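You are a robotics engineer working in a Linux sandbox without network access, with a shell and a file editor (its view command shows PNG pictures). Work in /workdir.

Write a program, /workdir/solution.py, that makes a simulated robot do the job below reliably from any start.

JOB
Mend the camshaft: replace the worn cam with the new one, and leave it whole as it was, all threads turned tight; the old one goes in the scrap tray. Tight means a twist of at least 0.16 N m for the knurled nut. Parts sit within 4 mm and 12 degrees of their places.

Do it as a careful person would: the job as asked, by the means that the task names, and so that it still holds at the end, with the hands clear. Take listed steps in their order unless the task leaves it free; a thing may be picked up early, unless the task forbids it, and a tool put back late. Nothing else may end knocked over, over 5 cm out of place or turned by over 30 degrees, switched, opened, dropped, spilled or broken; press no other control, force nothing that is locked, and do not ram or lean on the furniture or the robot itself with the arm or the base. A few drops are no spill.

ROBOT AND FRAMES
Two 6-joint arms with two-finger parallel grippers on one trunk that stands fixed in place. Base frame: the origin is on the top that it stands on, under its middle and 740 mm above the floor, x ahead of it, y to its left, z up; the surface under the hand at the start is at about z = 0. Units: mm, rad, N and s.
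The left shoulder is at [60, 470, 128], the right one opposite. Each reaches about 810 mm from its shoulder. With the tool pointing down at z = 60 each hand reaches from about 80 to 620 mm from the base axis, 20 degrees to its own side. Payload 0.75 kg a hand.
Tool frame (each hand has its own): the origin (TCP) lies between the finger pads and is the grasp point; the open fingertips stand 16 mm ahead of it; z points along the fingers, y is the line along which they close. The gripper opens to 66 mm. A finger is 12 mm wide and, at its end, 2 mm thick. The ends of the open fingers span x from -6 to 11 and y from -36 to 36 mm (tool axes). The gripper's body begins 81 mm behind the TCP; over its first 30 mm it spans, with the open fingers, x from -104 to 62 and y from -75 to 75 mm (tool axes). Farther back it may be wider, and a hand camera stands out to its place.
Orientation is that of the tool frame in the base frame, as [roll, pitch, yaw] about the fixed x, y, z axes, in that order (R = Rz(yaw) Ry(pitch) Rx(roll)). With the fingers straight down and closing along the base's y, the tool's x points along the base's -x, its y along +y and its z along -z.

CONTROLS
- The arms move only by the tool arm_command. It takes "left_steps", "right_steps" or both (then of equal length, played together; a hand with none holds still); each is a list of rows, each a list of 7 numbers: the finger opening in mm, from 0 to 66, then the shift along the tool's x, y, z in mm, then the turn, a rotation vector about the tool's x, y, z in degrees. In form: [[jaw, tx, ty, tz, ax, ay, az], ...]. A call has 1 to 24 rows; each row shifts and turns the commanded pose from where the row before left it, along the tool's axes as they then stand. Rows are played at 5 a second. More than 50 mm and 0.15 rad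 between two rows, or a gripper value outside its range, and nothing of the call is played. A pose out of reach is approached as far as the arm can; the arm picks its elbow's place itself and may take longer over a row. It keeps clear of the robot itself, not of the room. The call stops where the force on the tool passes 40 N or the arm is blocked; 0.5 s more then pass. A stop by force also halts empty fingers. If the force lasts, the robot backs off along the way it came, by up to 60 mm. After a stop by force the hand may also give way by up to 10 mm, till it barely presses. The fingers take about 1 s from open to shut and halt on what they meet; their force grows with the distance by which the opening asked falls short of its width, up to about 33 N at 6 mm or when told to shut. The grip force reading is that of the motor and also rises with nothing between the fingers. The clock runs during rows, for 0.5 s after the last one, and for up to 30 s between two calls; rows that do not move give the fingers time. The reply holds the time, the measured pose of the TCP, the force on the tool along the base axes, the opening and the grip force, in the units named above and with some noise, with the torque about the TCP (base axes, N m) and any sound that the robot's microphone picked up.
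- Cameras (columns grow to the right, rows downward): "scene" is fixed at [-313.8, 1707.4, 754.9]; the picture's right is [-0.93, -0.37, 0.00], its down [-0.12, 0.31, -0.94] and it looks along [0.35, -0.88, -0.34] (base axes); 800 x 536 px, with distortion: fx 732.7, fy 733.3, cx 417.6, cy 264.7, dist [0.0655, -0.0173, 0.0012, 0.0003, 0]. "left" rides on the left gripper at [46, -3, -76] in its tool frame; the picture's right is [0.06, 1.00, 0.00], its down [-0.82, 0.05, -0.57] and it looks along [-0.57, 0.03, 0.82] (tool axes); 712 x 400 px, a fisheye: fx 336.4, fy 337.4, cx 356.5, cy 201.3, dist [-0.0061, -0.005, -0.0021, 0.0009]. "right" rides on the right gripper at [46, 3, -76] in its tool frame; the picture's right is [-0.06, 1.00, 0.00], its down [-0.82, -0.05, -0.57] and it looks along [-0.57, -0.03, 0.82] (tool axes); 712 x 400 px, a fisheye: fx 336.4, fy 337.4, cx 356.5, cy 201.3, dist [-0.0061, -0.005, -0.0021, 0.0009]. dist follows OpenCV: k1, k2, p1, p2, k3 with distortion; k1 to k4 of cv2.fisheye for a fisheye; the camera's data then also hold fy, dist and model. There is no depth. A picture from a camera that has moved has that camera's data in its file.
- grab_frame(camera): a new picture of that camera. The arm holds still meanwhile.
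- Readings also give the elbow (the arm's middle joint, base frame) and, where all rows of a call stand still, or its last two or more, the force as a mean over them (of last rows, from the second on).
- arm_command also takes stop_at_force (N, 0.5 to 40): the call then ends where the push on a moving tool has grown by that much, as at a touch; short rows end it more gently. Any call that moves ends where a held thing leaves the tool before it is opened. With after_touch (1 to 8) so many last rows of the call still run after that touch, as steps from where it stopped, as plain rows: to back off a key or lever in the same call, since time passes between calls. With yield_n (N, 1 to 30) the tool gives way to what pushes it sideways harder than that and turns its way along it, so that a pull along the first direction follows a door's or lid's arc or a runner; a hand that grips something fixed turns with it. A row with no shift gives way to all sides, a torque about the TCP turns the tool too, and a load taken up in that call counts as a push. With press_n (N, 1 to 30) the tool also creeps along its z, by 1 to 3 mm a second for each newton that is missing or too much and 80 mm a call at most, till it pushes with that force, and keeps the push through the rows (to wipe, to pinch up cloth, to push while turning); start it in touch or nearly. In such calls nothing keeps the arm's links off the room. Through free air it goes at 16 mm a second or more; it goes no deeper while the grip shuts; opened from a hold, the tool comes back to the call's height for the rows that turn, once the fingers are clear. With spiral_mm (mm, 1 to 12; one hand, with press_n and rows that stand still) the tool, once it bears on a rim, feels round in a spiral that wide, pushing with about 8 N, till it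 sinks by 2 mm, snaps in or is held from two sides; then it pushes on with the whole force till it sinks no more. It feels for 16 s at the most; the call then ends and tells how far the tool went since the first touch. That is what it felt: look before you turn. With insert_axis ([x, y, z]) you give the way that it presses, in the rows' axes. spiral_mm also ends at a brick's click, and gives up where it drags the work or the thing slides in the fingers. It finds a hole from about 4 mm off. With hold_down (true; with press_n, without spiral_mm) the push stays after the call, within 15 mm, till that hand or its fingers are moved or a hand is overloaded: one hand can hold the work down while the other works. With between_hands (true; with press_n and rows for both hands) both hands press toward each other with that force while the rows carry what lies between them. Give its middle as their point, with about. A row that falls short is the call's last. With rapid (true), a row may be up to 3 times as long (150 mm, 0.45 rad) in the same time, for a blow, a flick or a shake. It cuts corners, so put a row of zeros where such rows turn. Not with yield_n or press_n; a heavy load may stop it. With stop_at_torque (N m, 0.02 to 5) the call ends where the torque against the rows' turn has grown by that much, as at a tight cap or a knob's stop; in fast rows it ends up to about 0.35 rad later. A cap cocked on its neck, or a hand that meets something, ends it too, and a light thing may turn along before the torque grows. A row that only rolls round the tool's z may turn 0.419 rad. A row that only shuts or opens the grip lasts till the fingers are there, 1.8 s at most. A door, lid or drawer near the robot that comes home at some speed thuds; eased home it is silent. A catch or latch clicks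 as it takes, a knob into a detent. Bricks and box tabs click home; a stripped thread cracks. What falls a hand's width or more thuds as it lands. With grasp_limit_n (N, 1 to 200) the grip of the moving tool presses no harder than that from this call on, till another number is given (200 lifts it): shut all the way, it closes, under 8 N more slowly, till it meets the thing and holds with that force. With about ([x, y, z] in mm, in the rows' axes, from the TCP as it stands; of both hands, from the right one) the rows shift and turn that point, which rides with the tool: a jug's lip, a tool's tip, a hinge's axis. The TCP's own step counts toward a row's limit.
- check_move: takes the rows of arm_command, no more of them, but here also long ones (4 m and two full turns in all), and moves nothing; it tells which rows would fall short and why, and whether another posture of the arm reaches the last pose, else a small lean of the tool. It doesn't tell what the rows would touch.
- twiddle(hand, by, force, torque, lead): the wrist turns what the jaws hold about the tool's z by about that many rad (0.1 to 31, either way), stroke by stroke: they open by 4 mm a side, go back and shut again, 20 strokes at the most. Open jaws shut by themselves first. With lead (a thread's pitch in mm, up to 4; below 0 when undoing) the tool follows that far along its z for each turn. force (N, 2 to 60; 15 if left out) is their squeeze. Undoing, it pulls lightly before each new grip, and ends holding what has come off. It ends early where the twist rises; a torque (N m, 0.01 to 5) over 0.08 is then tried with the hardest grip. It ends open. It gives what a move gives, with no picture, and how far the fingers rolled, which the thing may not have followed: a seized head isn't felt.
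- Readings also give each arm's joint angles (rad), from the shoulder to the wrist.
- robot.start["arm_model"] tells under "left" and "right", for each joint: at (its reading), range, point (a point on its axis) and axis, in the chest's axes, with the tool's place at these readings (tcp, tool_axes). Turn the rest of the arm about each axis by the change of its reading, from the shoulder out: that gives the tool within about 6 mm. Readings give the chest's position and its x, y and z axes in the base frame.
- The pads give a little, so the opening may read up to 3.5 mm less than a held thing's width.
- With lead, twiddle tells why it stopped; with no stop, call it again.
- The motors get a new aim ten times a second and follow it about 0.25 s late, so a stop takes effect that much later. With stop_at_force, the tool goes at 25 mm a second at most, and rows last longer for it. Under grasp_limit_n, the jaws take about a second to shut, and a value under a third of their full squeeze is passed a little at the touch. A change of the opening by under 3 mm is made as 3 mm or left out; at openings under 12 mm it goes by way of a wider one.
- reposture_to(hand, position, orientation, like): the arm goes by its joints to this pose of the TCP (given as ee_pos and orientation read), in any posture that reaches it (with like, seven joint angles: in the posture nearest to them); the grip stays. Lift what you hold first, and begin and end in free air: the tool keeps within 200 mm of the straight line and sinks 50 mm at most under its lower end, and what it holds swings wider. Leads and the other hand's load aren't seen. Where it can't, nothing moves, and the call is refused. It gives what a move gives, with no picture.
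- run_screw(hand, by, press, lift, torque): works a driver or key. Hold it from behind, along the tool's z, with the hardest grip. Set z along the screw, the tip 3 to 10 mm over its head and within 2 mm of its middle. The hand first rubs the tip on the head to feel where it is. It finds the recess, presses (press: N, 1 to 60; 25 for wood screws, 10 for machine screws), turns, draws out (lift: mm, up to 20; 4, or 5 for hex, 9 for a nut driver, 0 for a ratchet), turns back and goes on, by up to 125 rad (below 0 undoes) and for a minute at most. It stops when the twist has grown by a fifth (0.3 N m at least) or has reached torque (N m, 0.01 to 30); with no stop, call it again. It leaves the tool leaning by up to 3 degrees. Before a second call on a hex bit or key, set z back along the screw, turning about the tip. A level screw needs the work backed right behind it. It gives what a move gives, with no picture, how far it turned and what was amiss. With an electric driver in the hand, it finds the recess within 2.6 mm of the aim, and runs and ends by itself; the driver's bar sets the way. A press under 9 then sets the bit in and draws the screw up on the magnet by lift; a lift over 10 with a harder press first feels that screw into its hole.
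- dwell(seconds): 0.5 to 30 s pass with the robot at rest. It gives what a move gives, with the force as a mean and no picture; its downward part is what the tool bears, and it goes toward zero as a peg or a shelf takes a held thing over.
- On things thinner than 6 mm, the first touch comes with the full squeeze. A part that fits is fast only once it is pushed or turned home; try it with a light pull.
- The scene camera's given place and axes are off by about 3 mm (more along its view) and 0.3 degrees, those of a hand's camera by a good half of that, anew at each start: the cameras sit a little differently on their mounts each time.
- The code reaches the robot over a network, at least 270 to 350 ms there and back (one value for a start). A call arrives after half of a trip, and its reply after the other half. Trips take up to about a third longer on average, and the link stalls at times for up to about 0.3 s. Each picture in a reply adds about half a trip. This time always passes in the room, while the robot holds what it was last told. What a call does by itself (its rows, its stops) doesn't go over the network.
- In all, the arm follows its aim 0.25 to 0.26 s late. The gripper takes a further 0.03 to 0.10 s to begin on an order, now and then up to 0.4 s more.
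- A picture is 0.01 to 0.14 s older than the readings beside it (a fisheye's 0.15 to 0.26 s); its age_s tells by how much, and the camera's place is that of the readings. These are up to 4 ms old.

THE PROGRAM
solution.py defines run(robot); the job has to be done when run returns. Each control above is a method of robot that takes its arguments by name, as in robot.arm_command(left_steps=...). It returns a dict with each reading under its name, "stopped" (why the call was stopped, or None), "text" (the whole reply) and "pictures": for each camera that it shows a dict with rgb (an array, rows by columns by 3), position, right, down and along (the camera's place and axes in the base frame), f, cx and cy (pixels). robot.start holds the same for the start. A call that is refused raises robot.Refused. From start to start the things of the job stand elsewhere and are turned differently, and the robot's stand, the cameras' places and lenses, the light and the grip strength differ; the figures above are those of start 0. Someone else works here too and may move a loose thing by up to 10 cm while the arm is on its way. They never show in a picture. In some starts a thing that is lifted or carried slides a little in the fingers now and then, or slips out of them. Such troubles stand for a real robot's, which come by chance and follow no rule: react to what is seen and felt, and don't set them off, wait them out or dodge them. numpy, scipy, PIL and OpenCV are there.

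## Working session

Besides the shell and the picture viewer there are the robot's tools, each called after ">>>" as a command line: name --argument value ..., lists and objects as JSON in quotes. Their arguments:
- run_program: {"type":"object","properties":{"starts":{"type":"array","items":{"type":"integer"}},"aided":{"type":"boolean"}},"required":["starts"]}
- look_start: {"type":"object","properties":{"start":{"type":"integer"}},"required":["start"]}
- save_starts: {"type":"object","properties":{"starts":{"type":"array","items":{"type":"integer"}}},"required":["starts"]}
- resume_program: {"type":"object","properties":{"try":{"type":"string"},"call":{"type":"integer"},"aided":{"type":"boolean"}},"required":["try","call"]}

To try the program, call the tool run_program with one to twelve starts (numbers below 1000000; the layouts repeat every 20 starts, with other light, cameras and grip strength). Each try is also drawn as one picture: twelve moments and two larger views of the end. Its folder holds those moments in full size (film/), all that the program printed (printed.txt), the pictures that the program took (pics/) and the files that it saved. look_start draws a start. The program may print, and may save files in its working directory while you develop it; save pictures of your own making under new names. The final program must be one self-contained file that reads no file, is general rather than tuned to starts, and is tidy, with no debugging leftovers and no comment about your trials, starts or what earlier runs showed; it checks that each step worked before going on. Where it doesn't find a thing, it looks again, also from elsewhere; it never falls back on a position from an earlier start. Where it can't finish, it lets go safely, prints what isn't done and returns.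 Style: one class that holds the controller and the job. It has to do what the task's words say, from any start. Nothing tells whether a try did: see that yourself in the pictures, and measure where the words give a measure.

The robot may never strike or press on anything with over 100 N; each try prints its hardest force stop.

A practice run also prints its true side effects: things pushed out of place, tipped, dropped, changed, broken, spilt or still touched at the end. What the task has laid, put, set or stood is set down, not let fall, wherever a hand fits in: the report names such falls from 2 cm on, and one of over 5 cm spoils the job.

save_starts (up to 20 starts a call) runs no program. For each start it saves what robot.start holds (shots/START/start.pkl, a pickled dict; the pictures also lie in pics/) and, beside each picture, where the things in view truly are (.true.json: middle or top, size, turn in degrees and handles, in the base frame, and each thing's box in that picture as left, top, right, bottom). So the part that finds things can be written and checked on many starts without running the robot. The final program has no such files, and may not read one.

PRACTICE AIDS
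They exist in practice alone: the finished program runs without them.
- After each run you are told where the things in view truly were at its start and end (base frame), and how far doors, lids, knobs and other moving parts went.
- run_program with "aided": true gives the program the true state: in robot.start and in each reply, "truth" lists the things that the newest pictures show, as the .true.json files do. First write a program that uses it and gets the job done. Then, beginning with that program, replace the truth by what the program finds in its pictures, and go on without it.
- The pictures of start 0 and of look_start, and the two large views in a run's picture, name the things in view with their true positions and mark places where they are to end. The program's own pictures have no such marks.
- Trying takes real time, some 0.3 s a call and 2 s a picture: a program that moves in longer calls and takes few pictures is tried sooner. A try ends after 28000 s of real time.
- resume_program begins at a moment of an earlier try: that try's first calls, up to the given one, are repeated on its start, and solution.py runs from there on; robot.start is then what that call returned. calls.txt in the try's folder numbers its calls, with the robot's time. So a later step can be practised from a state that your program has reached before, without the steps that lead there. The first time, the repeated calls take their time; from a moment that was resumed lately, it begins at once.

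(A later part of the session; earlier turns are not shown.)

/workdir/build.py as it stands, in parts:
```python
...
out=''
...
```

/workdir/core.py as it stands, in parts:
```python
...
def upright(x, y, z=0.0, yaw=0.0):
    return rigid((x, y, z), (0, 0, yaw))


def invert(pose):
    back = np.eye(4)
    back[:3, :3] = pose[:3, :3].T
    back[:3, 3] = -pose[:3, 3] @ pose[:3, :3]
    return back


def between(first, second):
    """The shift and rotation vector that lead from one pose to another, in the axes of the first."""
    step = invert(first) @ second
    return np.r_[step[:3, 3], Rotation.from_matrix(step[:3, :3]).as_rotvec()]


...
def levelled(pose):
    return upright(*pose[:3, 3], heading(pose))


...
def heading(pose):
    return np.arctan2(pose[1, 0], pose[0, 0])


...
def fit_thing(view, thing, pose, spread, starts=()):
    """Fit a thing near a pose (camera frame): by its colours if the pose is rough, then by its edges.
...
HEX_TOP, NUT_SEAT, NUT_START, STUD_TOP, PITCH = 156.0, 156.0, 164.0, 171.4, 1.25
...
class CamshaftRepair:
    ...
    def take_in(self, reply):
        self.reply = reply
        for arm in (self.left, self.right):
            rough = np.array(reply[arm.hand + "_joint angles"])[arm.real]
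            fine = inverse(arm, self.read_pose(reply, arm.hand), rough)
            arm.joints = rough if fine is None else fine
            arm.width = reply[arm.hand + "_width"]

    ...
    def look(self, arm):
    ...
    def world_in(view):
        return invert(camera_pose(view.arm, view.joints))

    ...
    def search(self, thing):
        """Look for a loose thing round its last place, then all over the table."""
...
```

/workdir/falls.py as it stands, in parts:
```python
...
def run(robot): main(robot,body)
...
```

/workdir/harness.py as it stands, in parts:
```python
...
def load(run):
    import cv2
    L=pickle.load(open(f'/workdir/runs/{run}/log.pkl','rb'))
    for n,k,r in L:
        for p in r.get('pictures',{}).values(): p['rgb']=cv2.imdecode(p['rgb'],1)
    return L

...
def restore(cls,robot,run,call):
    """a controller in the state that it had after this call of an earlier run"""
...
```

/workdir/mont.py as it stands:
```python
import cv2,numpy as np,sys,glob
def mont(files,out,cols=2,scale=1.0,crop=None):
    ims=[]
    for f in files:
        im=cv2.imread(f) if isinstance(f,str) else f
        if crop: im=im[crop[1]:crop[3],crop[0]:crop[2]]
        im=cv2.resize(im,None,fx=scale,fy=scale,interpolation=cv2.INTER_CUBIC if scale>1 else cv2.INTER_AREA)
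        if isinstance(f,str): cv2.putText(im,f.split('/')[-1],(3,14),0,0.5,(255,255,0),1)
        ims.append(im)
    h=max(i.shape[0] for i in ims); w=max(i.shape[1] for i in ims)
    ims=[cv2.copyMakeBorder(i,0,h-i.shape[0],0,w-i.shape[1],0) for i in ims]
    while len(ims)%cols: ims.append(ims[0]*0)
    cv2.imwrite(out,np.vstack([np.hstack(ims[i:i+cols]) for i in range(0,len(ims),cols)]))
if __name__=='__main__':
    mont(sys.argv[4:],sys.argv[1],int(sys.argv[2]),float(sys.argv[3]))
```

```bash
cd /workdir && cat build.py ed.py dev.py falls.py harness.py trace.py t9.py t6.py tr.py
```

```text
import glob
out=''
for f in sorted(glob.glob('/workdir/p[0-9]_*.py')):
    t=open(f).read().strip('\n'); out+=('' if not out else '\n\n' if t.startswith(' ') else '\n\n\n')+t
open('/workdir/core.py','w').write(out+'\n')
def sub(f,*pairs):
    s=open(f).read()
    for a,b in zip(pairs[::2],pairs[1::2]):
        assert a in s,(f,a); s=s.replace(a,b)
    open(f,'w').write(s)
def between_marks(f,a,b,new):
    s=open(f).read(); i=s.index(a); k=s.index(b,i) if b else len(s); open(f,'w').write(s[:i]+new+s[k:])
for f in ('core','harness','trace'): exec(open('/workdir/%s.py'%f).read())
def run(robot): main(robot,body)
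TAIL=0
def body(r):
    j=CamshaftRepair(r); trace(j); j.run()
for f in ('core','harness','trace'): exec(open('/workdir/%s.py'%f).read())
def run(robot): main(robot,body)
def truth(j,part):
    T=j.reply.get('truth',[]); key={'nut':'nut','upper spacer':'spacer'}.get(part.name,part.name)
    b=[t for t in T if t['name']=='blue cam']
    if b: j.sh=np.array(b[0]['centre'][:2])+[4,0]
    return [((np.array(t['centre'])-[*j.sh,0]).astype(int).tolist(),t['tilt']) for t in T if key in t['name'] and 'centre' in t and (key!='spacer' or np.hypot(*(t['centre'][:2]-j.sh))>8 or t['centre'][2]>125)]
def body(r):
    j=CamshaftRepair(r); trace(j); j.get_bearings()
    rng=np.random.default_rng(int(abs(r.start['left_ee_pos'][0])*1000+abs(r.start['right_ee_pos'][1])*10))
    parts=[j.nut,*j.upper_parts[:2]]
    for p in parts: j.persist(j.park,p)
    arm=j.left
    for k in range(7):
        if not parts: break
        part=parts[k%len(parts)]
        try:
            j.persist(lambda p:j.fetch(arm,p,p.grips),part); print('@@ #%d HELD'%(len(r.log)-1),part.name,truth(j,part))
            for _ in range(50):
                a=rng.uniform(1.2,3.6); over=rng.random()<0.4; d=rng.uniform(25,90) if over else rng.uniform(130,220)
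                pose=upright(d*np.cos(a),d*np.sin(a),190 if over else rng.uniform(60,190),bearing(arm,(0,0))+rng.uniform(-1.5,1.5))@rigid(turn=(0,rng.choice([0,0.7,-0.9,-0.9]),0))@invert(arm.grip)
                if can_work_at(arm,pose) and j.clearance(pose)[0]>14: break
            j.travel(arm,pose); part.place=levelled(j.where(arm)@arm.grip); arm.load=None; j.set_jaw(arm,OPEN); j.command(arm,[np.zeros(6)]*8)
            print('@@ #%d FELL'%(len(r.log)-1),part.name,'from',short(part.place),truth(j,part))
            j.find_fallen(part); print('@@ #%d FOUND'%(len(r.log)-1),middle(part,part.place),part.place[:3,2],truth(j,part))
            j.persist(lambda p:j.fetch(arm,p,p.grips),part); print('@@ #%d AGAIN'%(len(r.log)-1),truth(j,part)); j.set_down(arm)
        except Dropped: j.find_fallen(part)
        except Stuck as e:
            print('@@ #%d STUCK'%(len(r.log)-1),e,truth(j,part)); parts.remove(part)
            if arm.load or j.right.load: break
import pickle, numpy as np, time
class Logged:
    """records every call and reply"""
    def __init__(s, robot):
        s.job=None; s.states={}; s.robot=robot; s.Refused=robot.Refused; s.start=robot.start; s.log=[('start',{},robot.start)]
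    def snap(s):
        if s.job: s.states[len(s.log)-1]=snapshot(s.job)
    def __getattr__(s,name):
        def call(**kw):
            s.snap(); r=getattr(s.robot,name)(**kw); s.log.append((name,kw,r)); return r
        return call
    def save(s):
        import cv2
        s.snap(); pickle.dump(s.states,open('states.pkl','wb'))
        out=[]
        for n,k,r in s.log:
            r=dict(r); r['pictures']={c:dict(p,rgb=cv2.imencode('.png',p['rgb'])[1]) for c,p in r.get('pictures',{}).items()}; out.append((n,k,r))
        pickle.dump(out,open('log.pkl','wb'))
def load(run):
    import cv2
    L=pickle.load(open(f'/workdir/runs/{run}/log.pkl','rb'))
    for n,k,r in L:
        for p in r.get('pictures',{}).values(): p['rgb']=cv2.imdecode(p['rgb'],1)
    return L

def main(robot,body):
    """runs body(logged robot); prints go to out.txt, only the last lines are shown"""
    import contextlib,traceback
    r=Logged(robot)
    with open('out.txt','w') as f, contextlib.redirect_stdout(f):
        try: body(r)
        except Exception: print(traceback.format_exc()[-900:])
    r.save(); L=open('out.txt').readlines(); print(''.join([l for l in L if 'DROPPED' in l or l.startswith(('Stopped','The hands'))]+(L[-3:] if any('Traceback' in l for l in L) else []))[-700:])
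TAIL=3


KEEP=('prior','prior_covariance','errors','covariance','sightings','sag','friction','aim','jaw','grip','joints','width')
def snapshot(j):
    import copy
    return dict(arms=[dict({k:copy.copy(getattr(a,k)) for k in KEEP},load=a.load and a.load.name) for a in (j.left,j.right)],
                places=[t.place for t in j.things],lies=[(getattr(t,'lie',None),getattr(t,'tumbled',None)) for t in j.things],busy=j.busy and j.busy.hand,table=copy.copy(j.table))
def restore(cls,robot,run,call):
    """a controller in the state that it had after this call of an earlier run"""
    now=robot.start; robot.start=first_start(run); j=cls(robot); robot.start=now
    s=pickle.load(open(f'/workdir/runs/{run}/states.pkl','rb'))[call]
    for a,d in zip((j.left,j.right),s['arms']):
        vars(a).update(d); a.load=next((t for t in j.things if getattr(t,'name',0)==d['load']),None) if d['load'] else None
    for t,p in zip(j.things,s['places']): t.place=p
    for t,(l,u) in zip(j.things,s.get('lies',[])):
        if l is not None: t.lie,t.tumbled=l,u
    j.busy=s['busy'] and getattr(j,s['busy']); j.table=s['table']
    if 'left_ee_pos' in now: j.take_in(now)
    else: j.reply=dict(time=0)
    return j

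def first_start(run):
    import glob,os
    for d in sorted(glob.glob('/workdir/runs/*_'+run.split('_')[1]),reverse=True):
        if os.path.basename(d)<=run and os.path.exists(d+'/log.pkl'):
            s=load(os.path.basename(d))[0][2]
            if s.get('time')==0: return s
# dev tracing: wraps the controller's methods and prints what they did
np.set_printoptions(precision=1,suppress=True,linewidth=200)
def fmt(b): return '%s%s'%(np.round(b[:3],1),np.round(np.degrees(b[3:]),1))
def short(v):
    if isinstance(v,Record): return getattr(v,'hand',None) or getattr(v,'name',None) or 'view'
    if isinstance(v,np.ndarray): return '(%.0f %.0f %.1f %.0f)'%(*v[:3,3],np.degrees(heading(v) if v[2,2]>0 else wrap(heading(v)+np.pi))) if v.shape==(4,4) else 'arr'
    if isinstance(v,list): return 'views'
    if isinstance(v,(float,np.floating)): return '%.1f'%v
    return str(v)[:30]
def trace(j,only=None,quiet=('where','take_in','read_pose','world_in','clearance','station','viewpoint','route','follow','command','swing','describe','best_grip','anchor','sight_anywhere','run','persist','shut_on','in_tray','wind_nut','cells_at','floor_at','taken','shift_frame')):
    depth=[0]; j.robot.job=j
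    def wrapm(name,f):
        def g(*a,**k):
            n=len(j.robot.log) if hasattr(j.robot,'log') else j.robot.i
            leaf=name in ('make_out','choose_grip','regrip_nut','thread_on','pull_tight','slide','set_jaw','roll','sight','sight_load','sight_housing','choose_spot','sight_fingers','look','move_load','grasp','release','travel')
            head='  '*depth[0]+name+' '+' '.join(map(short,a))
            if not leaf: print('#%d %.0fs'%(n,j.reply['time']),head)
            depth[0]+=1; hide=name in ('regrip_nut','travel','move_load','grasp','release'); depth.append(hide)
            try: r=f(*a,**k)
            except Dropped:
                if name in('slide','set_jaw','thread_on'): print('#%d DROPPED in'%n,name,short(j.where(j.busy)),j.reply.get('time'))
                raise
            finally: depth[0]-=1; depth.pop()
            if leaf and name!='look' and not any(depth[1:]):
                x=''
                if name in('slide','travel'): x=fmt(between(a[1],j.where(a[0])))
                if name=='move_load': x=fmt(between(raised(a[1],a[2]-a[1][2,3]),j.where(a[0])@a[0].grip))
                if name in('slide','move_load'): x+=' F%s'%np.round(j.reply[a[0].hand+'_contact_force']).astype(int)
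                if name in('set_jaw','grasp'): x='w %.1f'%a[0].width
                if name in('roll','pull_tight','thread_on'): x='q6 %.2f T %s '%(j.left.joints[5],j.reply['left_torque'][2])+short(j.where(j.left))
                if name=='sight_load': x=fmt(between(pointing_down((0,0,0),0),pointing_down((0,0,0),0)@a[0].arm.grip@np.diag([-1.,1,-1,1])))
                if name.startswith('sight') and FITS: x+=' fit %d %.2f %s'%(FITS[-1].good,FITS[-1].share,fmt(FITS[-1].step)); FITS.clear()
                if name=='make_out': x=' '.join('%d/%.2f/%.2f'%(f.score,f.share,f.colour) for f in LIES[-5:])+(' at %s axis %s'%(middle(a[1],a[1].place),a[1].place[:3,2]) if r else ''); LIES.clear()
                if name=='choose_grip': x='%s tilt %.0f %s'%(r[0].hand,np.degrees(np.arcsin((a[1].place@r[1])[2,0])),r[2]); r_=r
                if name=='sight' and r: x+=short(a[1].place)
                if j.reply.get('stopped'): x+=' STOP '+str(j.reply['stopped'])[:60]
                print('#%d'%n,head,'->','' if isinstance(r,tuple) else short(r),x)
            return r
        return g
    for name in dir(type(j)):
        if not name.startswith('_') and name not in quiet and (only is None or name in only): setattr(j,name,wrapm(name,getattr(j,name)))
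FITS=[]; _fe=fit_thing
def fit_thing(*a,**k):
    f=_fe(*a,**k); FITS.append(f); FITS.sort(key=lambda f:(f.sure,f.good)); return f
LIES=[]; _fl=fit_lie
def fit_lie(*a,**k):
    f=_fl(*a,**k); LIES.append(f); return f
from dbg import *
from harness import load,restore
def why(run,call,get):
    L=load(run)
    class R: start=L[0][2]
    j=restore(CamshaftRepair,R,run,call); part=get(j); print(run,call,middle(part,part.place),'post',j.post.place[:2,3])
    G=grips_on(part,part.place,TILTS); P=part.place@G
    pts=hand_points(opening_for(part))@P[:,:3,:3].transpose(0,2,1)+P[:,None,:3,3]
    room=np.hypot(ndimage.map_coordinates(j.table.room,np.moveaxis(j.cells_at(pts),-1,0),order=1),np.maximum(pts[...,2]-TALL,0)).min(1)
    g={'room':room}
    for t in (j.housing,j.post):
        for i,b in enumerate(t.boxes): g[t.kind+str(i)]=gap_to_box(carry(invert(t.place),pts),b).min(1)
    c=j.clearance(P,opening_for(part),part)
    ok=np.array([[can_work_at(a,p) for a in (j.left,j.right)] for p in P]); reach=np.array([[joints_for(a,p) is not None for a in (j.left,j.right)] for p in P])
    for i in np.argsort(-c-20*ok.any(1))[:5]:
        print('  tilt %3.0f yaw %4.0f gap %.1f'%(np.degrees(np.arcsin(P[i,2,0])),np.degrees(np.arctan2(-P[i,1,0],-P[i,0,0])),c[i]),ok[i],reach[i],{k:round(float(v[i])) for k,v in g.items() if v[i]<8})
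    return j
if __name__=='__main__':
    why('033_start35',200,lambda j:j.upper_parts[0])
    why('033_start33',198,lambda j:j.upper_parts[1])
    why('033_start35',334,lambda j:j.nut)
    why('033_start38',321,lambda j:j.nut)
    j=why('033_start38',471,lambda j:j.upper_parts[0])
    ims=[]
    for run in ('033_start33','033_start35','033_start38','033_start45'):
        S=pickle.load(open(f'runs/{run}/states.pkl','rb')); t=S[max(S)]['table']
        im=np.dstack([(t.bare>0)*160,(t.bare>0)*160,(t.room==0)*200]).astype(np.uint8)[::-1,::-1].copy(); cv2.circle(im,(120,120),2,(255,255,255)); ims.append(cv2.resize(im,None,fx=1.5,fy=1.5,interpolation=0))
    mont(ims,'v/maps.png',4)
# lie estimator on logged pictures, spot from truth (with noise)
import sys,time
from dbg import *
from harness import load,restore
def views_of(run,name,first,last,pred,maxd=340,step=1):
    L=load(run); S=pickle.load(open(f'runs/{run}/states.pkl','rb')); out=[]
    class R:
        start=L[0][2]
    for m in range(first,min(last,len(L))):
        n,k,r=L[m]
        if n!='grab_frame' or m-1 not in S: continue
        p=r['pictures'][k['camera']]
        ts=[t for t in r.get('truth',[]) if name in t['name'] and 'centre' in t and pred(t) and np.linalg.norm(np.array(t['centre'])-p['position'])<maxd]
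        if not ts: continue
        out.append((m,k,r,ts[0]))
    for m,k,r,t in out[::step]:
        j=restore(CamshaftRepair,R,run,m-1); arm=getattr(j,k['camera'])
        if arm.load: continue
        j.robot=Record(grab_frame=lambda camera:r); v=j.look(arm)
        h=[x for x in r['truth'] if x['name']=='blue cam']; sh=shaft_of(run) if not h else np.array(h[0]['centre'][:2])+[4,0]
        yield m,j,v,r['pictures'][k['camera']],t,np.array(t['centre'],float)-[*sh,0]
def test(run,name,attr,first,last,pred,maxd=340,step=1,floor=0,show=None):
    rng=np.random.default_rng(0)
    for m,j,v,p,t,c in views_of(run,name,first,last,pred,maxd,step):
        part=attr(j); w=j.world_in(v); eye=invert(w)[:3,3]; t0=time.time()
        spot=(*(c[:2]+rng.uniform(-6,6,2)),floor)
        F=[fit_lie([v],[w],part,l,spot) for l in part.lies]; b=max(F,key=lambda f:f.score)
        print(run[-2:],m,'d%3d ob%2d'%(np.linalg.norm(eye-c),np.degrees(np.arccos((eye-c)[2]/np.linalg.norm(eye-c)))),'tilt',t['tilt'],'->',np.argmax([f.score for f in F]),' '.join('%4d(%.2f %.2f)'%(f.score,f.share,f.colour) for f in F),np.round(middle(part,b.place)-c,0),np.round(b.place[:3,2],1),'%.1fs'%(time.time()-t0))
        if show is not None: show.append(cv2.resize(overlay(p,v,[(w@b.place,outl(part.any_outline,w@b.place),(0,0,255))],3,(w@b.place,110,110)),(240,240)))
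if __name__=='__main__':
    e=lambda t:t['tilt']>45; f=lambda t:t['tilt']<45 and t['centre'][2]<20
    test('031_start40','nut',lambda j:j.nut,283,600,e,step=5)
    test('024_start23','spacer',lambda j:j.upper_parts[1],256,700,e)
    test('031_start33','nut',lambda j:j.nut,0,600,f,step=2)
    test('031_start33','spacer',lambda j:j.upper_parts[1],0,600,f,step=2)
    test('031_start33','yellow',lambda j:j.upper_parts[0],0,600,f,step=2)
import sys
from harness import load
L=load(sys.argv[1]); last=None
for m,(n,k,r) in enumerate(L):
    t=[(t['centre'],t['yaw'],t['tilt']) for t in r.get('truth',[]) if sys.argv[2] in t['name'] and 'centre' in t and (len(sys.argv)<4 or t['centre'][2]<int(sys.argv[3]))]
    if t and t!=last or r.get('heard'): print(m,t,r.get('left_width'),r.get('heard') or '',end=' | ')
    last=t or last
```

```bash
cd /workdir && tail -25 runs/033_start45/out.txt | cut -c1-200; python3 - <<'E'
from harness import load
L=load('033_start45')
for n,k,r in L[-3:]:
    print(n,{a:(b if not a.endswith('steps') else len(b)) for a,b in k.items()}); print(r['text'][:700]); print()
E
grep -h "^@@" runs/033_*/out.txt | grep -v HELD | cut -c1-170
```

```text
#260 561s     examine left yellow cam
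)-1),middle(part,part.place),part.place[:3,2],truth(j,part))
    ~~~~~~~~~~~~~^^^^^^
  File "<string>", line 19, in g
  File "<string>", line 1543, in find_fallen
  File "<string>", line 19, in g
  File "<string>", line 1226, in search
  File "<string>", line 1226, in <genexpr>
  File "<string>", line 19, in g
  File "<string>", line 1129, in examine
  File "<string>", line 19, in g
  File "<string>", line 1004, in travel
  File "<string>", line 1004, in <genexpr>
  File "<string>", line 937, in swing
  File "<string>", line 926, in follow
  File "<string>", line 904, in command
  File "<string>", line 889, in anchor
  File "<string>", line 10, in call
           ~~~~~~~~~~~~^^
Refused: it found no way there; nothing moved

arm_command {'left_steps': 3}
time: 561.2
left_ee_pos: [250.6, 81.9, 228.8]
left_orientation: [3.136, -0.029, 0.866]
left_contact_force: [4.5, -9.8, 2.8]
left_torque: [0.24, 0.07, -0.03]
left_width: 65.8
left_finger_force: 0.0
left_joint angles: [1.127, 0.262, 0.0, 1.222, -0.03, 1.667, -1.152]
left_elbow: [118.0, 347.8, 402.1]
right_ee_pos: [269.0, -476.4, 329.2]
right_orientation: [-3.082, 0.019, -2.613]
right_contact_force: [0.4, 0.2, -0.7]
right_torque: [0.05, -0.01, 0.02]
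right_width: 65.9
right_finger_force: 0.0
right_joint angles: [0.01, -0.464, 0.0, 1.676, -0.045, 1.883, -0.534]
right_elbow: [-21.0, -471.1, 422.9]
left joints allow a turn about the tool's z of: [1.92, -4.189]
chest position: [-0.0, -0.1, 128.0]
ch

grab_frame {'camera': 'left'}
taken

arm_command {'left_steps': 12}
time: 570.6
left_ee_pos: [-10.7, -151.9, 108.4]
left_orientation: [3.089, 0.279, 1.358]
left_contact_force: [1.1, 13.8, -1.2]
left_torque: [0.04, -0.02, 0.0]
left_width: 65.8
left_finger_force: 0.1
left_joint angles: [1.693, 0.899, 0.0, 0.564, -0.028, 1.396, -0.084]
left_elbow: [27.0, 199.9, 268.0]
left hand out of reach, approached as far as the arm can: row 11 (row 11: the arm would meet the robot's body; short by 15.0 mm and 0.017 rad)
right_ee_pos: [269.0, -476.4, 329.2]
right_orientation: [-3.082, 0.019, -2.613]
right_contact_force: [0.2, 0.6, 1.0]
right_torque: [-0.02, 0.01, 0.02]
right_width: 65.9
right_finger_force: 0.1
right_joint angles: [0.01, -0.464, 0.0, 1.676, -0.045, 1.883, -0

@@ #121 FELL nut from (-130 136 171.2 -61) [([-126, 140, 9], 0)]
@@ #130 FOUND [-126.8  141.4    7.7] [0. 0. 1.] [([-126, 140, 9], 0)]
@@ #136 AGAIN [([-126, 141, 49], 0)]
@@ #151 FELL yellow cam from (-61 205 129.4 -73) [([-72, 220, 11], 11)]
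@@ #159 FOUND [-74.2 224.3   9.3] [0. 0. 1.] [([-72, 220, 11], 11)]
@@ #165 AGAIN [([-72, 220, 52], 11)]
@@ #181 FELL upper spacer from (-56 47 187.6 16) [([94, 99, 10], 20)]
@@ #198 FOUND [ 95.2 100.1   1.1] [0. 0. 1.] [([94, 99, 10], 20)]
@@ #198 STUCK neither hand can get at the upper spacer [([94, 99, 10], 20)]
@@ #207 FELL yellow cam from (-136 122 162.5 4) [([-133, -80, 6], 180)]
@@ #215 FOUND [-136.1  -81.     3.6] [-0. -0. -1.] [([-133, -80, 6], 180)]
@@ #280 AGAIN [([-74, 208, 45], 0)]
@@ #296 FELL nut from (0 43 189.7 -122) [([-29, 92, 15], 46)]
@@ #461 STUCK the nut cannot be found [([-29, 92, 15], 46)]
@@ #470 FELL yellow cam from (-76 22 193.5 -72) [([-1437, -139, -719], 90)]
@@ #533 STUCK the yellow cam cannot be found [([-1437, -139, -719], 90)]
@@ #121 FELL nut from (-76 106 138.8 -142) [([-15, 143, 9], 180)]
@@ #129 FOUND [-16.8 143.4   8.1] [ 0.  0. -1.] [([-15, 143, 9], 180)]
@@ #155 AGAIN [([-14, 145, 46], 180)]
@@ #190 FELL yellow cam from (18 146 165.1 -80) [([-6, 110, 6], 0)]
@@ #200 FOUND [-10.4 108.7   4.1] [0. 0. 1.] [([-6, 110, 6], 0)]
@@ #200 STUCK neither hand can get at the yellow cam [([-6, 110, 6], 0)]
@@ #212 FELL nut from (-61 162 167.5 24) [([131, 260, 9], 180)]
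@@ #223 FOUND [127.8 261.4   8.2] [ 0.  0. -1.] [([131, 260, 9], 180)]
@@ #273 AGAIN [([-114, 150, 49], 0)]
@@ #288 FELL upper spacer from (-37 19 191.5 -79) [([-138, 43, 5], 180)]
@@ #299 FOUND [-137.8   41.4    1.7] [0. 0. 1.] [([-138, 43, 5], 180)]
@@ #308 AGAIN [([-138, 43, 43], 180)]
@@ #327 FELL nut from (-43 -1 188.2 -132) [([-237, -60, 9], 0)]
@@ #334 FOUND [-242.   -61.2    3.9] [0. 0. 1.] [([-237, -60, 9], 0)]
@@ #334 STUCK neither hand can get at the nut [([-237, -60, 9], 0)]
@@ #345 FELL upper spacer from (-26 32 192.3 -92) [([-28, 24, 66], 139)]
@@ #356 FOUND [149.3  44.9  16.5] [ 1. -0.  0.] [([-28, 24, 66], 139)]
@@ #356 STUCK neither hand can get at the upper spacer [([-28, 24, 66], 139)]
@@ #126 FELL nut from (-53 9 189.5 -82) [([-48, -45, 61], 180)]
@@ #136 FOUND [-47.1 -46.   57.4] [ 0.  0. -1.] [([-48, -45, 61], 180)]
@@ #221 AGAIN [([-232, 149, 48], 0)]
@@ #238 FELL yellow cam from (-2 158 141.3 -144) [([62, 155, 6], 0)]
@@ #247 FOUND [ 64.8 157.    4.3] [0. 0. 1.] [([62, 155, 6], 0)]
@@ #256 AGAIN [([60, 155, 45], 0)]
@@ #275 FELL upper spacer from (-25 158 144.7 13) [([-24, 166, 5], 0)]
@@ #286 FOUND [-24.6 164.6   2.2] [0. 0. 1.] [([-24, 166, 5], 0)]
@@ #294 AGAIN [([-25, 165, 45], 0)]
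@@ #311 FELL nut from (-162 39 73.1 -62) [([-120, -56, 9], 180)]
@@ #321 FOUND [-119.5  -56.9    4.8] [ 0. -0. -1.] [([-120, -56, 9], 180)]
@@ #321 STUCK neither hand can get at the nut [([-120, -56, 9], 180)]
@@ #331 FELL yellow cam from (-24 44 191.7 -53) [([-20, 58, 58], 0)]
@@ #340 FOUND [-20.3  61.2  56.7] [0. 0. 1.] [([-20, 58, 58], 0)]
@@ #369 AGAIN [([-40, 163, 45], 0)]
@@ #386 FELL upper spacer from (-96 142 177.5 -130) [([-19, 241, 5], 180)]
@@ #397 FOUND [-20.9 240.9   1.5] [0. 0. 1.] [([-19, 241, 5], 180)]
@@ #439 AGAIN [([-16, 242, 46], 180)]
@@ #460 FELL yellow cam from (-173 12 104.7 -34) [([-95, -30, 12], 162)]
@@ #471 FOUND [-92.  -34.3   7.8] [ 0. -0. -1.] [([-95, -30, 12], 162)]
@@ #471 STUCK neither hand can get at the yellow cam [([-95, -30, 12], 162)]
@@ #120 FELL nut from (-128 111 164.4 -64) [([-701, 114, -724], 55)]
@@ #202 STUCK the nut cannot be found [([-711, 82, -731], 0)]
@@ #213 FELL upper spacer from (6 138 66.5 15) [([-7, 128, 5], 0)]
@@ #223 FOUND [ -4.7 126.6   2.1] [0. 0. 1.] [([-7, 128, 5], 0)]
@@ #231 AGAIN [([-7, 128, 43], 0)]
@@ #248 FELL yellow cam from (-39 38 188.9 -26) [([-285, -199, 6], 180)]
```

```bash
cd /workdir && awk '/#296 FELL/,/#461 STUCK/' runs/033_start33/out.txt | grep make_out | head -14 | cut -c1-190; echo; awk '/#345 FELL/,/#356 STUCK/' runs/033_start35/out.txt | grep make_out | cut -c1-190; echo; grep -h "make_out.*True" runs/033_*/out.txt | grep spacer | cut -c1-190; cat dbg.py | head -50
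```

```text
#302       make_out views nut views -> True -46/0.35/0.64 -33/0.45/1.00 0/0.00/0.10 0/0.00/0.16 0/0.00/0.10 at [-30.4  92.8   9.4] axis [0. 0. 1.]
#306       make_out views nut views -> False -27/0.50/0.80 -22/0.51/0.66 -115/0.37/0.79
#306       make_out views nut views -> True -54/0.30/0.40 -98/0.22/0.36 -64/0.24/0.34 -70/0.30/0.38 -84/0.26/0.28 at [-30.3  92.9   9.4] axis [0. 0. 1.]
#310       make_out views nut views -> False -32/0.49/0.79 -41/0.48/0.66 -111/0.38/0.80
#312       make_out views nut views -> True 0/0.00/0.16 0/0.00/0.10 0/0.00/0.10 0/0.00/0.18 0/0.00/0.11 at [-32.3  89.7  17.3] axis [0.3 1.  0. ]
#316       make_out views nut views -> False -41/0.47/0.80 -40/0.48/0.63 -133/0.34/0.80
#316       make_out views nut views -> True -63/0.27/0.47 -96/0.25/0.43 0/0.00/0.10 0/0.00/0.18 0/0.00/0.11 at [-32.9  89.6  19.2] axis [0.3 1.  0. ]
#320       make_out views nut views -> False -18/0.51/0.80 -48/0.46/0.64 -131/0.34/0.82
#322       make_out views nut views -> True -21/0.46/0.69 -39/0.43/0.97 0/0.00/0.10 0/0.00/0.16 0/0.00/0.10 at [-31.4  92.4   9.9] axis [0. 0. 1.]
#326       make_out views nut views -> False -41/0.47/0.82 -34/0.49/0.67 -129/0.35/0.78
#326       make_out views nut views -> True 0/0.55/0.68 -54/0.26/0.43 -36/0.28/0.40 -2/0.53/0.59 -49/0.28/0.44 at [-31.3  92.5  10.7] axis [0. 0. 1.]
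#330       make_out views nut views -> False -50/0.45/0.82 -23/0.51/0.66 -140/0.33/0.75
#333       make_out views nut views -> False 0/0.00/0.18 0/0.00/0.10 -89/0.17/0.31 -100/0.22/0.43 -102/0.22/0.32
#333       make_out views nut views -> False 0/0.00/0.18 0/0.00/0.10 -89/0.17/0.31 -100/0.22/0.43 -102/0.22/0.32

#351       make_out views upper spacer views -> True 69/0.76/0.52 -97/0.26/0.35 -90/0.28/0.44 -88/0.29/0.41 -36/0.45/0.47 at [-61.7  70.2  16.4] axis [1. 0. 0.]
#351       make_out views upper spacer views -> True -77/0.32/0.41 -110/0.22/0.38 67/0.76/0.53 -88/0.29/0.41 -36/0.45/0.47 at [-61.9  70.5  18.1] axis [1. 0. 0.]
#353       make_out views upper spacer views -> False -140/0.14/0.42 -113/0.22/0.42 -117/0.20/0.52 -66/0.29/0.37 -32/0.46/0.41
#353       make_out views upper spacer views -> True 80/0.80/0.50 -113/0.22/0.42 -117/0.20/0.52 -66/0.29/0.37 -32/0.46/0.41 at [153.5  34.2  17.8] axis [-0. -1.  0.]
#357       make_out views upper spacer views -> True -232/0.21/0.37 102/0.71/0.48 at [149.3  44.9  16.5] axis [ 1. -0.  0.]

#187       make_out views upper spacer views -> True -63/0.36/0.34 -126/0.18/0.34 -92/0.28/0.42 -97/0.26/0.33 -115/0.21/0.44 at [-61.7  71.2  18.1] axis [1. 0. 0.]
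#187       make_out views upper spacer views -> True -63/0.36/0.34 -126/0.18/0.34 -92/0.28/0.42 -97/0.26/0.33 -115/0.21/0.44 at [-61.9  71.5  19.1] axis [1. 0. 0.]
#191       make_out views upper spacer views -> True -86/0.30/0.55 -81/0.31/0.51 -92/0.28/0.55 -119/0.20/0.37 -108/0.23/0.40 at [-49.   78.5  14.1] axis [-0.  1.  0.]
#195       make_out views upper spacer views -> True -86/0.30/0.55 -81/0.31/0.51 -92/0.28/0.55 -119/0.20/0.37 -108/0.23/0.40 at [ 95.2 101.    4.5] axis [0. 0. 1.]
#199       make_out views upper spacer views -> True 120/0.74/0.83 -194/0.26/0.45 at [ 95.2 100.1   1.1] axis [0. 0. 1.]
#294       make_out views upper spacer views -> True -117/0.20/0.54 -88/0.29/0.44 -45/0.42/0.56 -115/0.21/0.40 42/0.68/0.47 at [-138.9   41.8    1.3] axis [0. 0. 1.]
#300       make_out views upper spacer views -> True 199/0.85/0.95 -201/0.25/0.48 at [-137.8   41.4    1.7] axis [0. 0. 1.]
#351       make_out views upper spacer views -> True 69/0.76/0.52 -97/0.26/0.35 -90/0.28/0.44 -88/0.29/0.41 -36/0.45/0.47 at [-61.7  70.2  16.4] axis [1. 0. 0.]
#351       make_out views upper spacer views -> True -77/0.32/0.41 -110/0.22/0.38 67/0.76/0.53 -88/0.29/0.41 -36/0.45/0.47 at [-61.9  70.5  18.1] axis [1. 0. 0.]
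#353       make_out views upper spacer views -> True 80/0.80/0.50 -113/0.22/0.42 -117/0.20/0.52 -66/0.29/0.37 -32/0.46/0.41 at [153.5  34.2  17.8] axis [-0. -1.  0.]
#357       make_out views upper spacer views -> True -232/0.21/0.37 102/0.71/0.48 at [149.3  44.9  16.5] axis [ 1. -0.  0.]
#280       make_out views upper spacer views -> True -41/0.43/0.33 -81/0.31/0.37 -74/0.33/0.32 -115/0.21/0.29 -74/0.33/0.41 at [-25.2 164.4   0.5] axis [0. 0. 1.]
#287       make_out views upper spacer views -> True 152/0.78/0.89 -248/0.18/0.47 at [-24.6 164.6   2.2] axis [0. 0. 1.]
#392       make_out views upper spacer views -> True -90/0.28/0.22 -99/0.26/0.30 -95/0.27/0.32 -83/0.30/0.36 -110/0.22/0.32 at [-20.5 242.    1.2] axis [0. 0. 1.]
#398       make_out views upper spacer views -> True 181/0.83/0.96 -239/0.20/0.48 at [-20.9 240.9   1.5] axis [0. 0. 1.]
#415         make_out views upper spacer views -> True 197/0.85/0.98 -208/0.24/0.50 at [-19.7 242.    0.8] axis [0. 0. 1.]
#432         make_out views upper spacer views -> True 199/0.85/0.98 -250/0.18/0.47 at [-17.4 243.4   0.9] axis [0. 0. 1.]
#218       make_out views upper spacer views -> True -88/0.29/0.48 -110/0.22/0.27 -77/0.32/0.36 -95/0.23/0.39 -136/0.12/0.38 at [ -5.8 126.5   0.5] axis [0. 0. 1.]
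#224       make_out views upper spacer views -> True 176/0.82/0.91 -248/0.18/0.48 at [ -4.7 126.6   2.1] axis [0. 0. 1.]
from core import *
import core
from mont import mont
np.set_printoptions(precision=2,suppress=True,linewidth=220)
def overlay(pic,view,items,s=2,box=None):
    im=pic['rgb'][...,::-1].copy()
    im[cv2.morphologyEx(view.clear,cv2.MORPH_GRADIENT,np.ones((2,2)))>0]=(255,0,255)
    im=cv2.resize(im,None,fx=s,fy=s,interpolation=cv2.INTER_CUBIC)
    for pose,pts,col in items:
        for u in project(view,carry(pose,pts)):
            if abs(u).max()<3000: cv2.circle(im,tuple(np.round(((u+.5)*s-.5)*16).astype(int)),16,col,-1,cv2.LINE_AA,4)
    if box is not None:
        c=project(view,box[0][:3,3]); x,y=int(np.clip(c[0]-box[1]/2,0,712-box[1])*s),int(np.clip(c[1]-box[2]/2,0,400-box[2])*s); im=im[y:y+int(box[2]*s),x:x+int(box[1]*s)]
    return im
def outl(outline,pose): return np.vstack([e[0] for e in outline(invert(pose)[:3,3])])
def campose(p): return framed(p['position'],[p['right'],p['down'],p['along']])
class Fake:
    def __init__(s,start): s.start=start

class EndOfLog(Exception): pass
class Replay:
    """plays logged replies back in order"""
    class Refused(Exception): pass
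    def __init__(s,L): s.L=L; s.i=0; s.start=L[0][2]
    def __getattr__(s,name):
        def call(**kw):
            s.i+=1
            if s.i>=len(s.L): raise EndOfLog
            assert s.L[s.i][0]==name,(s.i,s.L[s.i][0],name)
            return s.L[s.i][2]
        return call
import pickle
LAY=pickle.load(open('/workdir/layouts.pkl','rb'))
def true_place(t,shaft):
    """truth record -> pose in the housing frame"""
    if 'top' in t: return upright(t['top'][0]-shaft[0],t['top'][1]-shaft[1],0,np.radians(t['yaw']))
    a=np.radians(t['yaw']-90*(t['name']!='scrap tray')); c=np.array(t['centre'],float)-[shaft[0],shaft[1],0]
    if t['name'].endswith('cam'): c[:2]-=4*np.array([np.cos(a),np.sin(a)])
    return upright(c[0],c[1],c[2]-t['size'][2]/2,a)
def shaft_of(run): return np.array(LAY[int(run.split('start')[1])%20]['cam switch housing']['centre'][:2])-[12,0]
def fmt(b): return '%s %s'%(np.round(b[:3],1),np.round(np.degrees(b[3:]),1))
```

```bash
cd /workdir && cat drops.py; grep -H "DROPPED" runs/0[0-3][0-9]_*/out.txt | cut -c1-140; cat rep.py; cat runs/031_start40/printed.txt; ls runs/031_start40 runs | tail -30 | tr '\n' ' '
```

```text
import sys,re,glob,numpy as np
from harness import load
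for f in sorted(sum([glob.glob('runs/'+a+'*/out.txt') for a in sys.argv[1:]],[])):
    run=f.split('/')[1]; idx=[int(m) for m in re.findall(r'#(\d+) DROPPED',open(f).read())]
    if not idx: continue
    L=load(run)
    for i in idx:
        print(run,i)
        for m in range(i-2,i+3):
            n,k,r=L[m]; h='right' if 'right_steps' in k or k.get('hand')=='right' or k.get('camera')=='right' else 'left'
            p=np.array(r.get(h+'_ee_pos',[0,0,0]))
            near=[(t['name'][:9],t['centre'],t['yaw'],t['tilt']) for t in r.get('truth',[]) if 'centre' in t and t['size'][0]<60 and np.hypot(*(np.array(t['centre'])-p)[:2])<70 and (t['centre'][2]>p[2]-40 or t['centre'][2]<30)]
            print('  ',m,n[:7],len(k.get(h+'_steps',[])),r.get('time'),p,r.get(h+'_width'),near,(r.get('stopped')or'')[:50],[v for kk,v in r.items() if 'heard' in kk])
runs/022_start23/out.txt:#80 DROPPED in slide (22 9 208.5 -127) 168.7
runs/022_start23/out.txt:#109 DROPPED in slide (-26 -3 209.1 27) 225.1
runs/024_start23/out.txt:#255 DROPPED in slide (-196 100 56.9 -120) 509.6
runs/024_start26/out.txt:#80 DROPPED in slide (-91 150 39.3 -60) 173.2
runs/024_start28/out.txt:#105 DROPPED in slide (3 0 205.3 0) 221.4
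runs/031_start38/out.txt:#257 DROPPED in slide (13 194 56.1 -150) 507.1
runs/031_start40/out.txt:#282 DROPPED in slide (-74 162 128.8 -59) 559.9
runs/033_start35/out.txt:#138 DROPPED in slide (-17 153 55.6 91) 284.7
import sys,pickle
from harness import load
L=load(sys.argv[1])
for i in range(int(sys.argv[2]),int(sys.argv[3])+1):
    n,k,r=L[i]
    k={a:(('%d rows '%len(b))+str([round(x,1) for x in b[0]]) if a.endswith('steps') else b) for a,b in k.items()}
    print('#',i,n,str(k)[:150]); 
    t=r.get('text','')
    print('   ',' | '.join(l for l in t.split('\n') if not l.startswith(('right','chest','left_elbow','left_orient','left joints allow')))[:int(sys.argv[4]) if len(sys.argv)>4 else 500])
#282 DROPPED in slide (-74 162 128.8 -59) 559.9
Stopped: the nut could not be picked up. Not done: tighten the nut.

029_start24 030_start25 031_start33 031_start34 031_start35 031_start36 031_start37 031_start38 031_start39 031_start40 031_start41 031_start43 031_start44 031_start45 032_start40 033_start33 033_start35 033_start38 033_start45  runs/031_start40: calls.txt film film.png log.pkl out.txt pics printed.txt solution.py states.pkl 
```

```bash
cd /workdir && mkdir -p old/c4 && cp p[0-9]_*.py old/c4/ && python3 build.py && cat > t10.py <<'E'
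# how well are the parts on the shaft seen?
import sys,re
from dbg import *
from harness import load,restore
def go(run):
    L=load(run); txt=open(f'runs/{run}/out.txt').read()
    class R: start=L[0][2]
    names=['nut','yellow cam','upper spacer','green cam','lower spacer','worn cam']; out=[]
    for k,name in enumerate(names):
        m=int(re.search(r'#(\d+) \S+ +reach_down_shaft '+name,txt).group(1))
        while L[m][0]!='grab_frame': m+=1
        j=restore(CamshaftRepair,R,run,m); j.take_in(L[m-1][2]); j.robot=Record(grab_frame=lambda camera:L[m][2]); v=j.look(j.left); w=j.world_in(v)
        parts=[j.nut,*j.upper_parts,j.worn]; s=''
        for part in (parts[k],parts[k-1]) if k else (parts[0],):
            for h in (part.seat[2,3],HEX_TOP+8*(part is j.nut)):
                f=fit_thing(v,part,w@upright(0,0,h,heading(part.seat)),np.diag([4,4,3,0.01,0.01,0.15])**2,[np.zeros(6)])
                b=between(part.seat,levelled(invert(w)@f.pose))
                s+=('%s%d/%.2f(%.0f,%.1f,%.0f) '%('*'*int(f.sure),f.good,f.share,np.hypot(*b[:2]),b[2],np.degrees(b[5]))).ljust(24)
            s+='|'
        print(run[-2:],name[:6].ljust(6),s)
for r in sys.argv[1:]: go(r)
E
python3 t10.py 031_start33 031_start36 031_start41 031_start44
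```

```text
33 nut    *65/0.71(0,-0.7,0)      34/0.37(1,4.4,-0)       |
33 yellow *73/0.92(0,-0.1,1)      *73/0.92(1,0.9,1)       |38/0.41(16,14.1,-0)     43/0.47(16,15.2,-0)     |
33 upper  *56/0.62(2,3.4,-0)      26/0.29(2,21.2,0)       |0/0.00(0,0.0,0)         0/0.00(0,13.0,0)        |
33 green  *60/0.76(0,-0.3,-0)     13/0.16(13,28.6,-8)     |25/0.28(1,-8.9,0)       23/0.26(5,17.4,0)       |
33 lower  *67/0.74(2,3.1,-0)      27/0.30(12,47.0,-0)     |0/0.00(0,0.0,0)         4/0.06(8,37.0,-0)       |
33 worn c *46/0.62(0,-0.5,-1)     5/0.07(12,52.3,6)       |26/0.29(2,-5.4,0)       28/0.31(5,44.1,0)       |
36 nut    51/0.55(2,-1.8,0)       30/0.33(15,15.2,-0)     |
36 yellow *74/0.93(1,-1.0,1)      *68/0.86(0,0.1,0)       |42/0.46(17,16.4,-0)     36/0.39(15,14.0,-0)     |
36 upper  48/0.53(2,5.2,-0)       23/0.26(3,22.8,0)       |0/0.00(0,0.0,0)         0/0.00(0,13.0,0)        |
36 green  *55/0.69(1,-1.1,-0)     16/0.20(13,28.7,-9)     |25/0.28(14,6.3,-0)      21/0.23(3,22.8,0)       |
36 lower  53/0.59(1,1.9,-0)       19/0.21(12,46.6,0)      |0/0.00(0,0.0,-0)        6/0.08(8,36.9,-0)       |
36 worn c 44/0.59(1,-1.9,-2)      4/0.05(11,51.4,0)       |25/0.28(3,-0.9,0)       22/0.24(0,43.5,0)       |
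41 nut    *62/0.67(0,-0.4,0)      *57/0.62(0,0.6,0)       |
41 yellow *74/0.93(0,0.0,1)       *73/0.91(1,1.0,0)       |35/0.38(15,14.4,-0)     40/0.43(16,15.4,-0)     |
41 upper  *62/0.69(2,2.9,-0)      43/0.48(4,10.0,0)       |0/0.00(0,-0.0,-0)       0/0.00(0,13.0,-0)       |
41 green  *63/0.79(0,-0.2,-0)     16/0.20(12,28.1,-8)     |24/0.27(2,6.4,-0)       23/0.26(9,18.6,0)       |
41 lower  *64/0.71(2,3.3,-0)      18/0.20(2,44.0,-0)      |0/0.00(0,-0.0,0)        4/0.05(8,37.0,-0)       |
41 worn c *47/0.63(0,-1.4,-1)     4/0.05(11,52.8,6)       |24/0.27(2,2.5,-0)       22/0.24(8,40.3,0)       |
44 nut    *60/0.65(1,-0.6,0)      34/0.37(5,2.8,0)        |
44 yellow *75/0.95(0,0.2,1)       *73/0.91(1,1.2,0)       |50/0.54(18,17.5,-0)     50/0.54(18,18.3,-0)     |
44 upper  *58/0.64(1,3.4,-0)      51/0.57(4,8.3,0)        |0/0.00(0,-0.0,0)        0/0.00(0,13.0,0)        |
44 green  *62/0.78(0,-0.0,-1)     15/0.19(13,29.0,-8)     |22/0.24(1,4.4,-0)       20/0.22(9,17.4,0)       |
44 lower  *63/0.70(1,3.3,-0)      27/0.30(6,36.6,0)       |0/0.00(0,0.0,0)         0/0.00(0,33.6,0)        |
44 worn c *46/0.61(0,-0.1,-0)     5/0.06(10,52.9,4)       |23/0.26(2,-1.1,0)       30/0.33(1,46.1,-0)      |
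```

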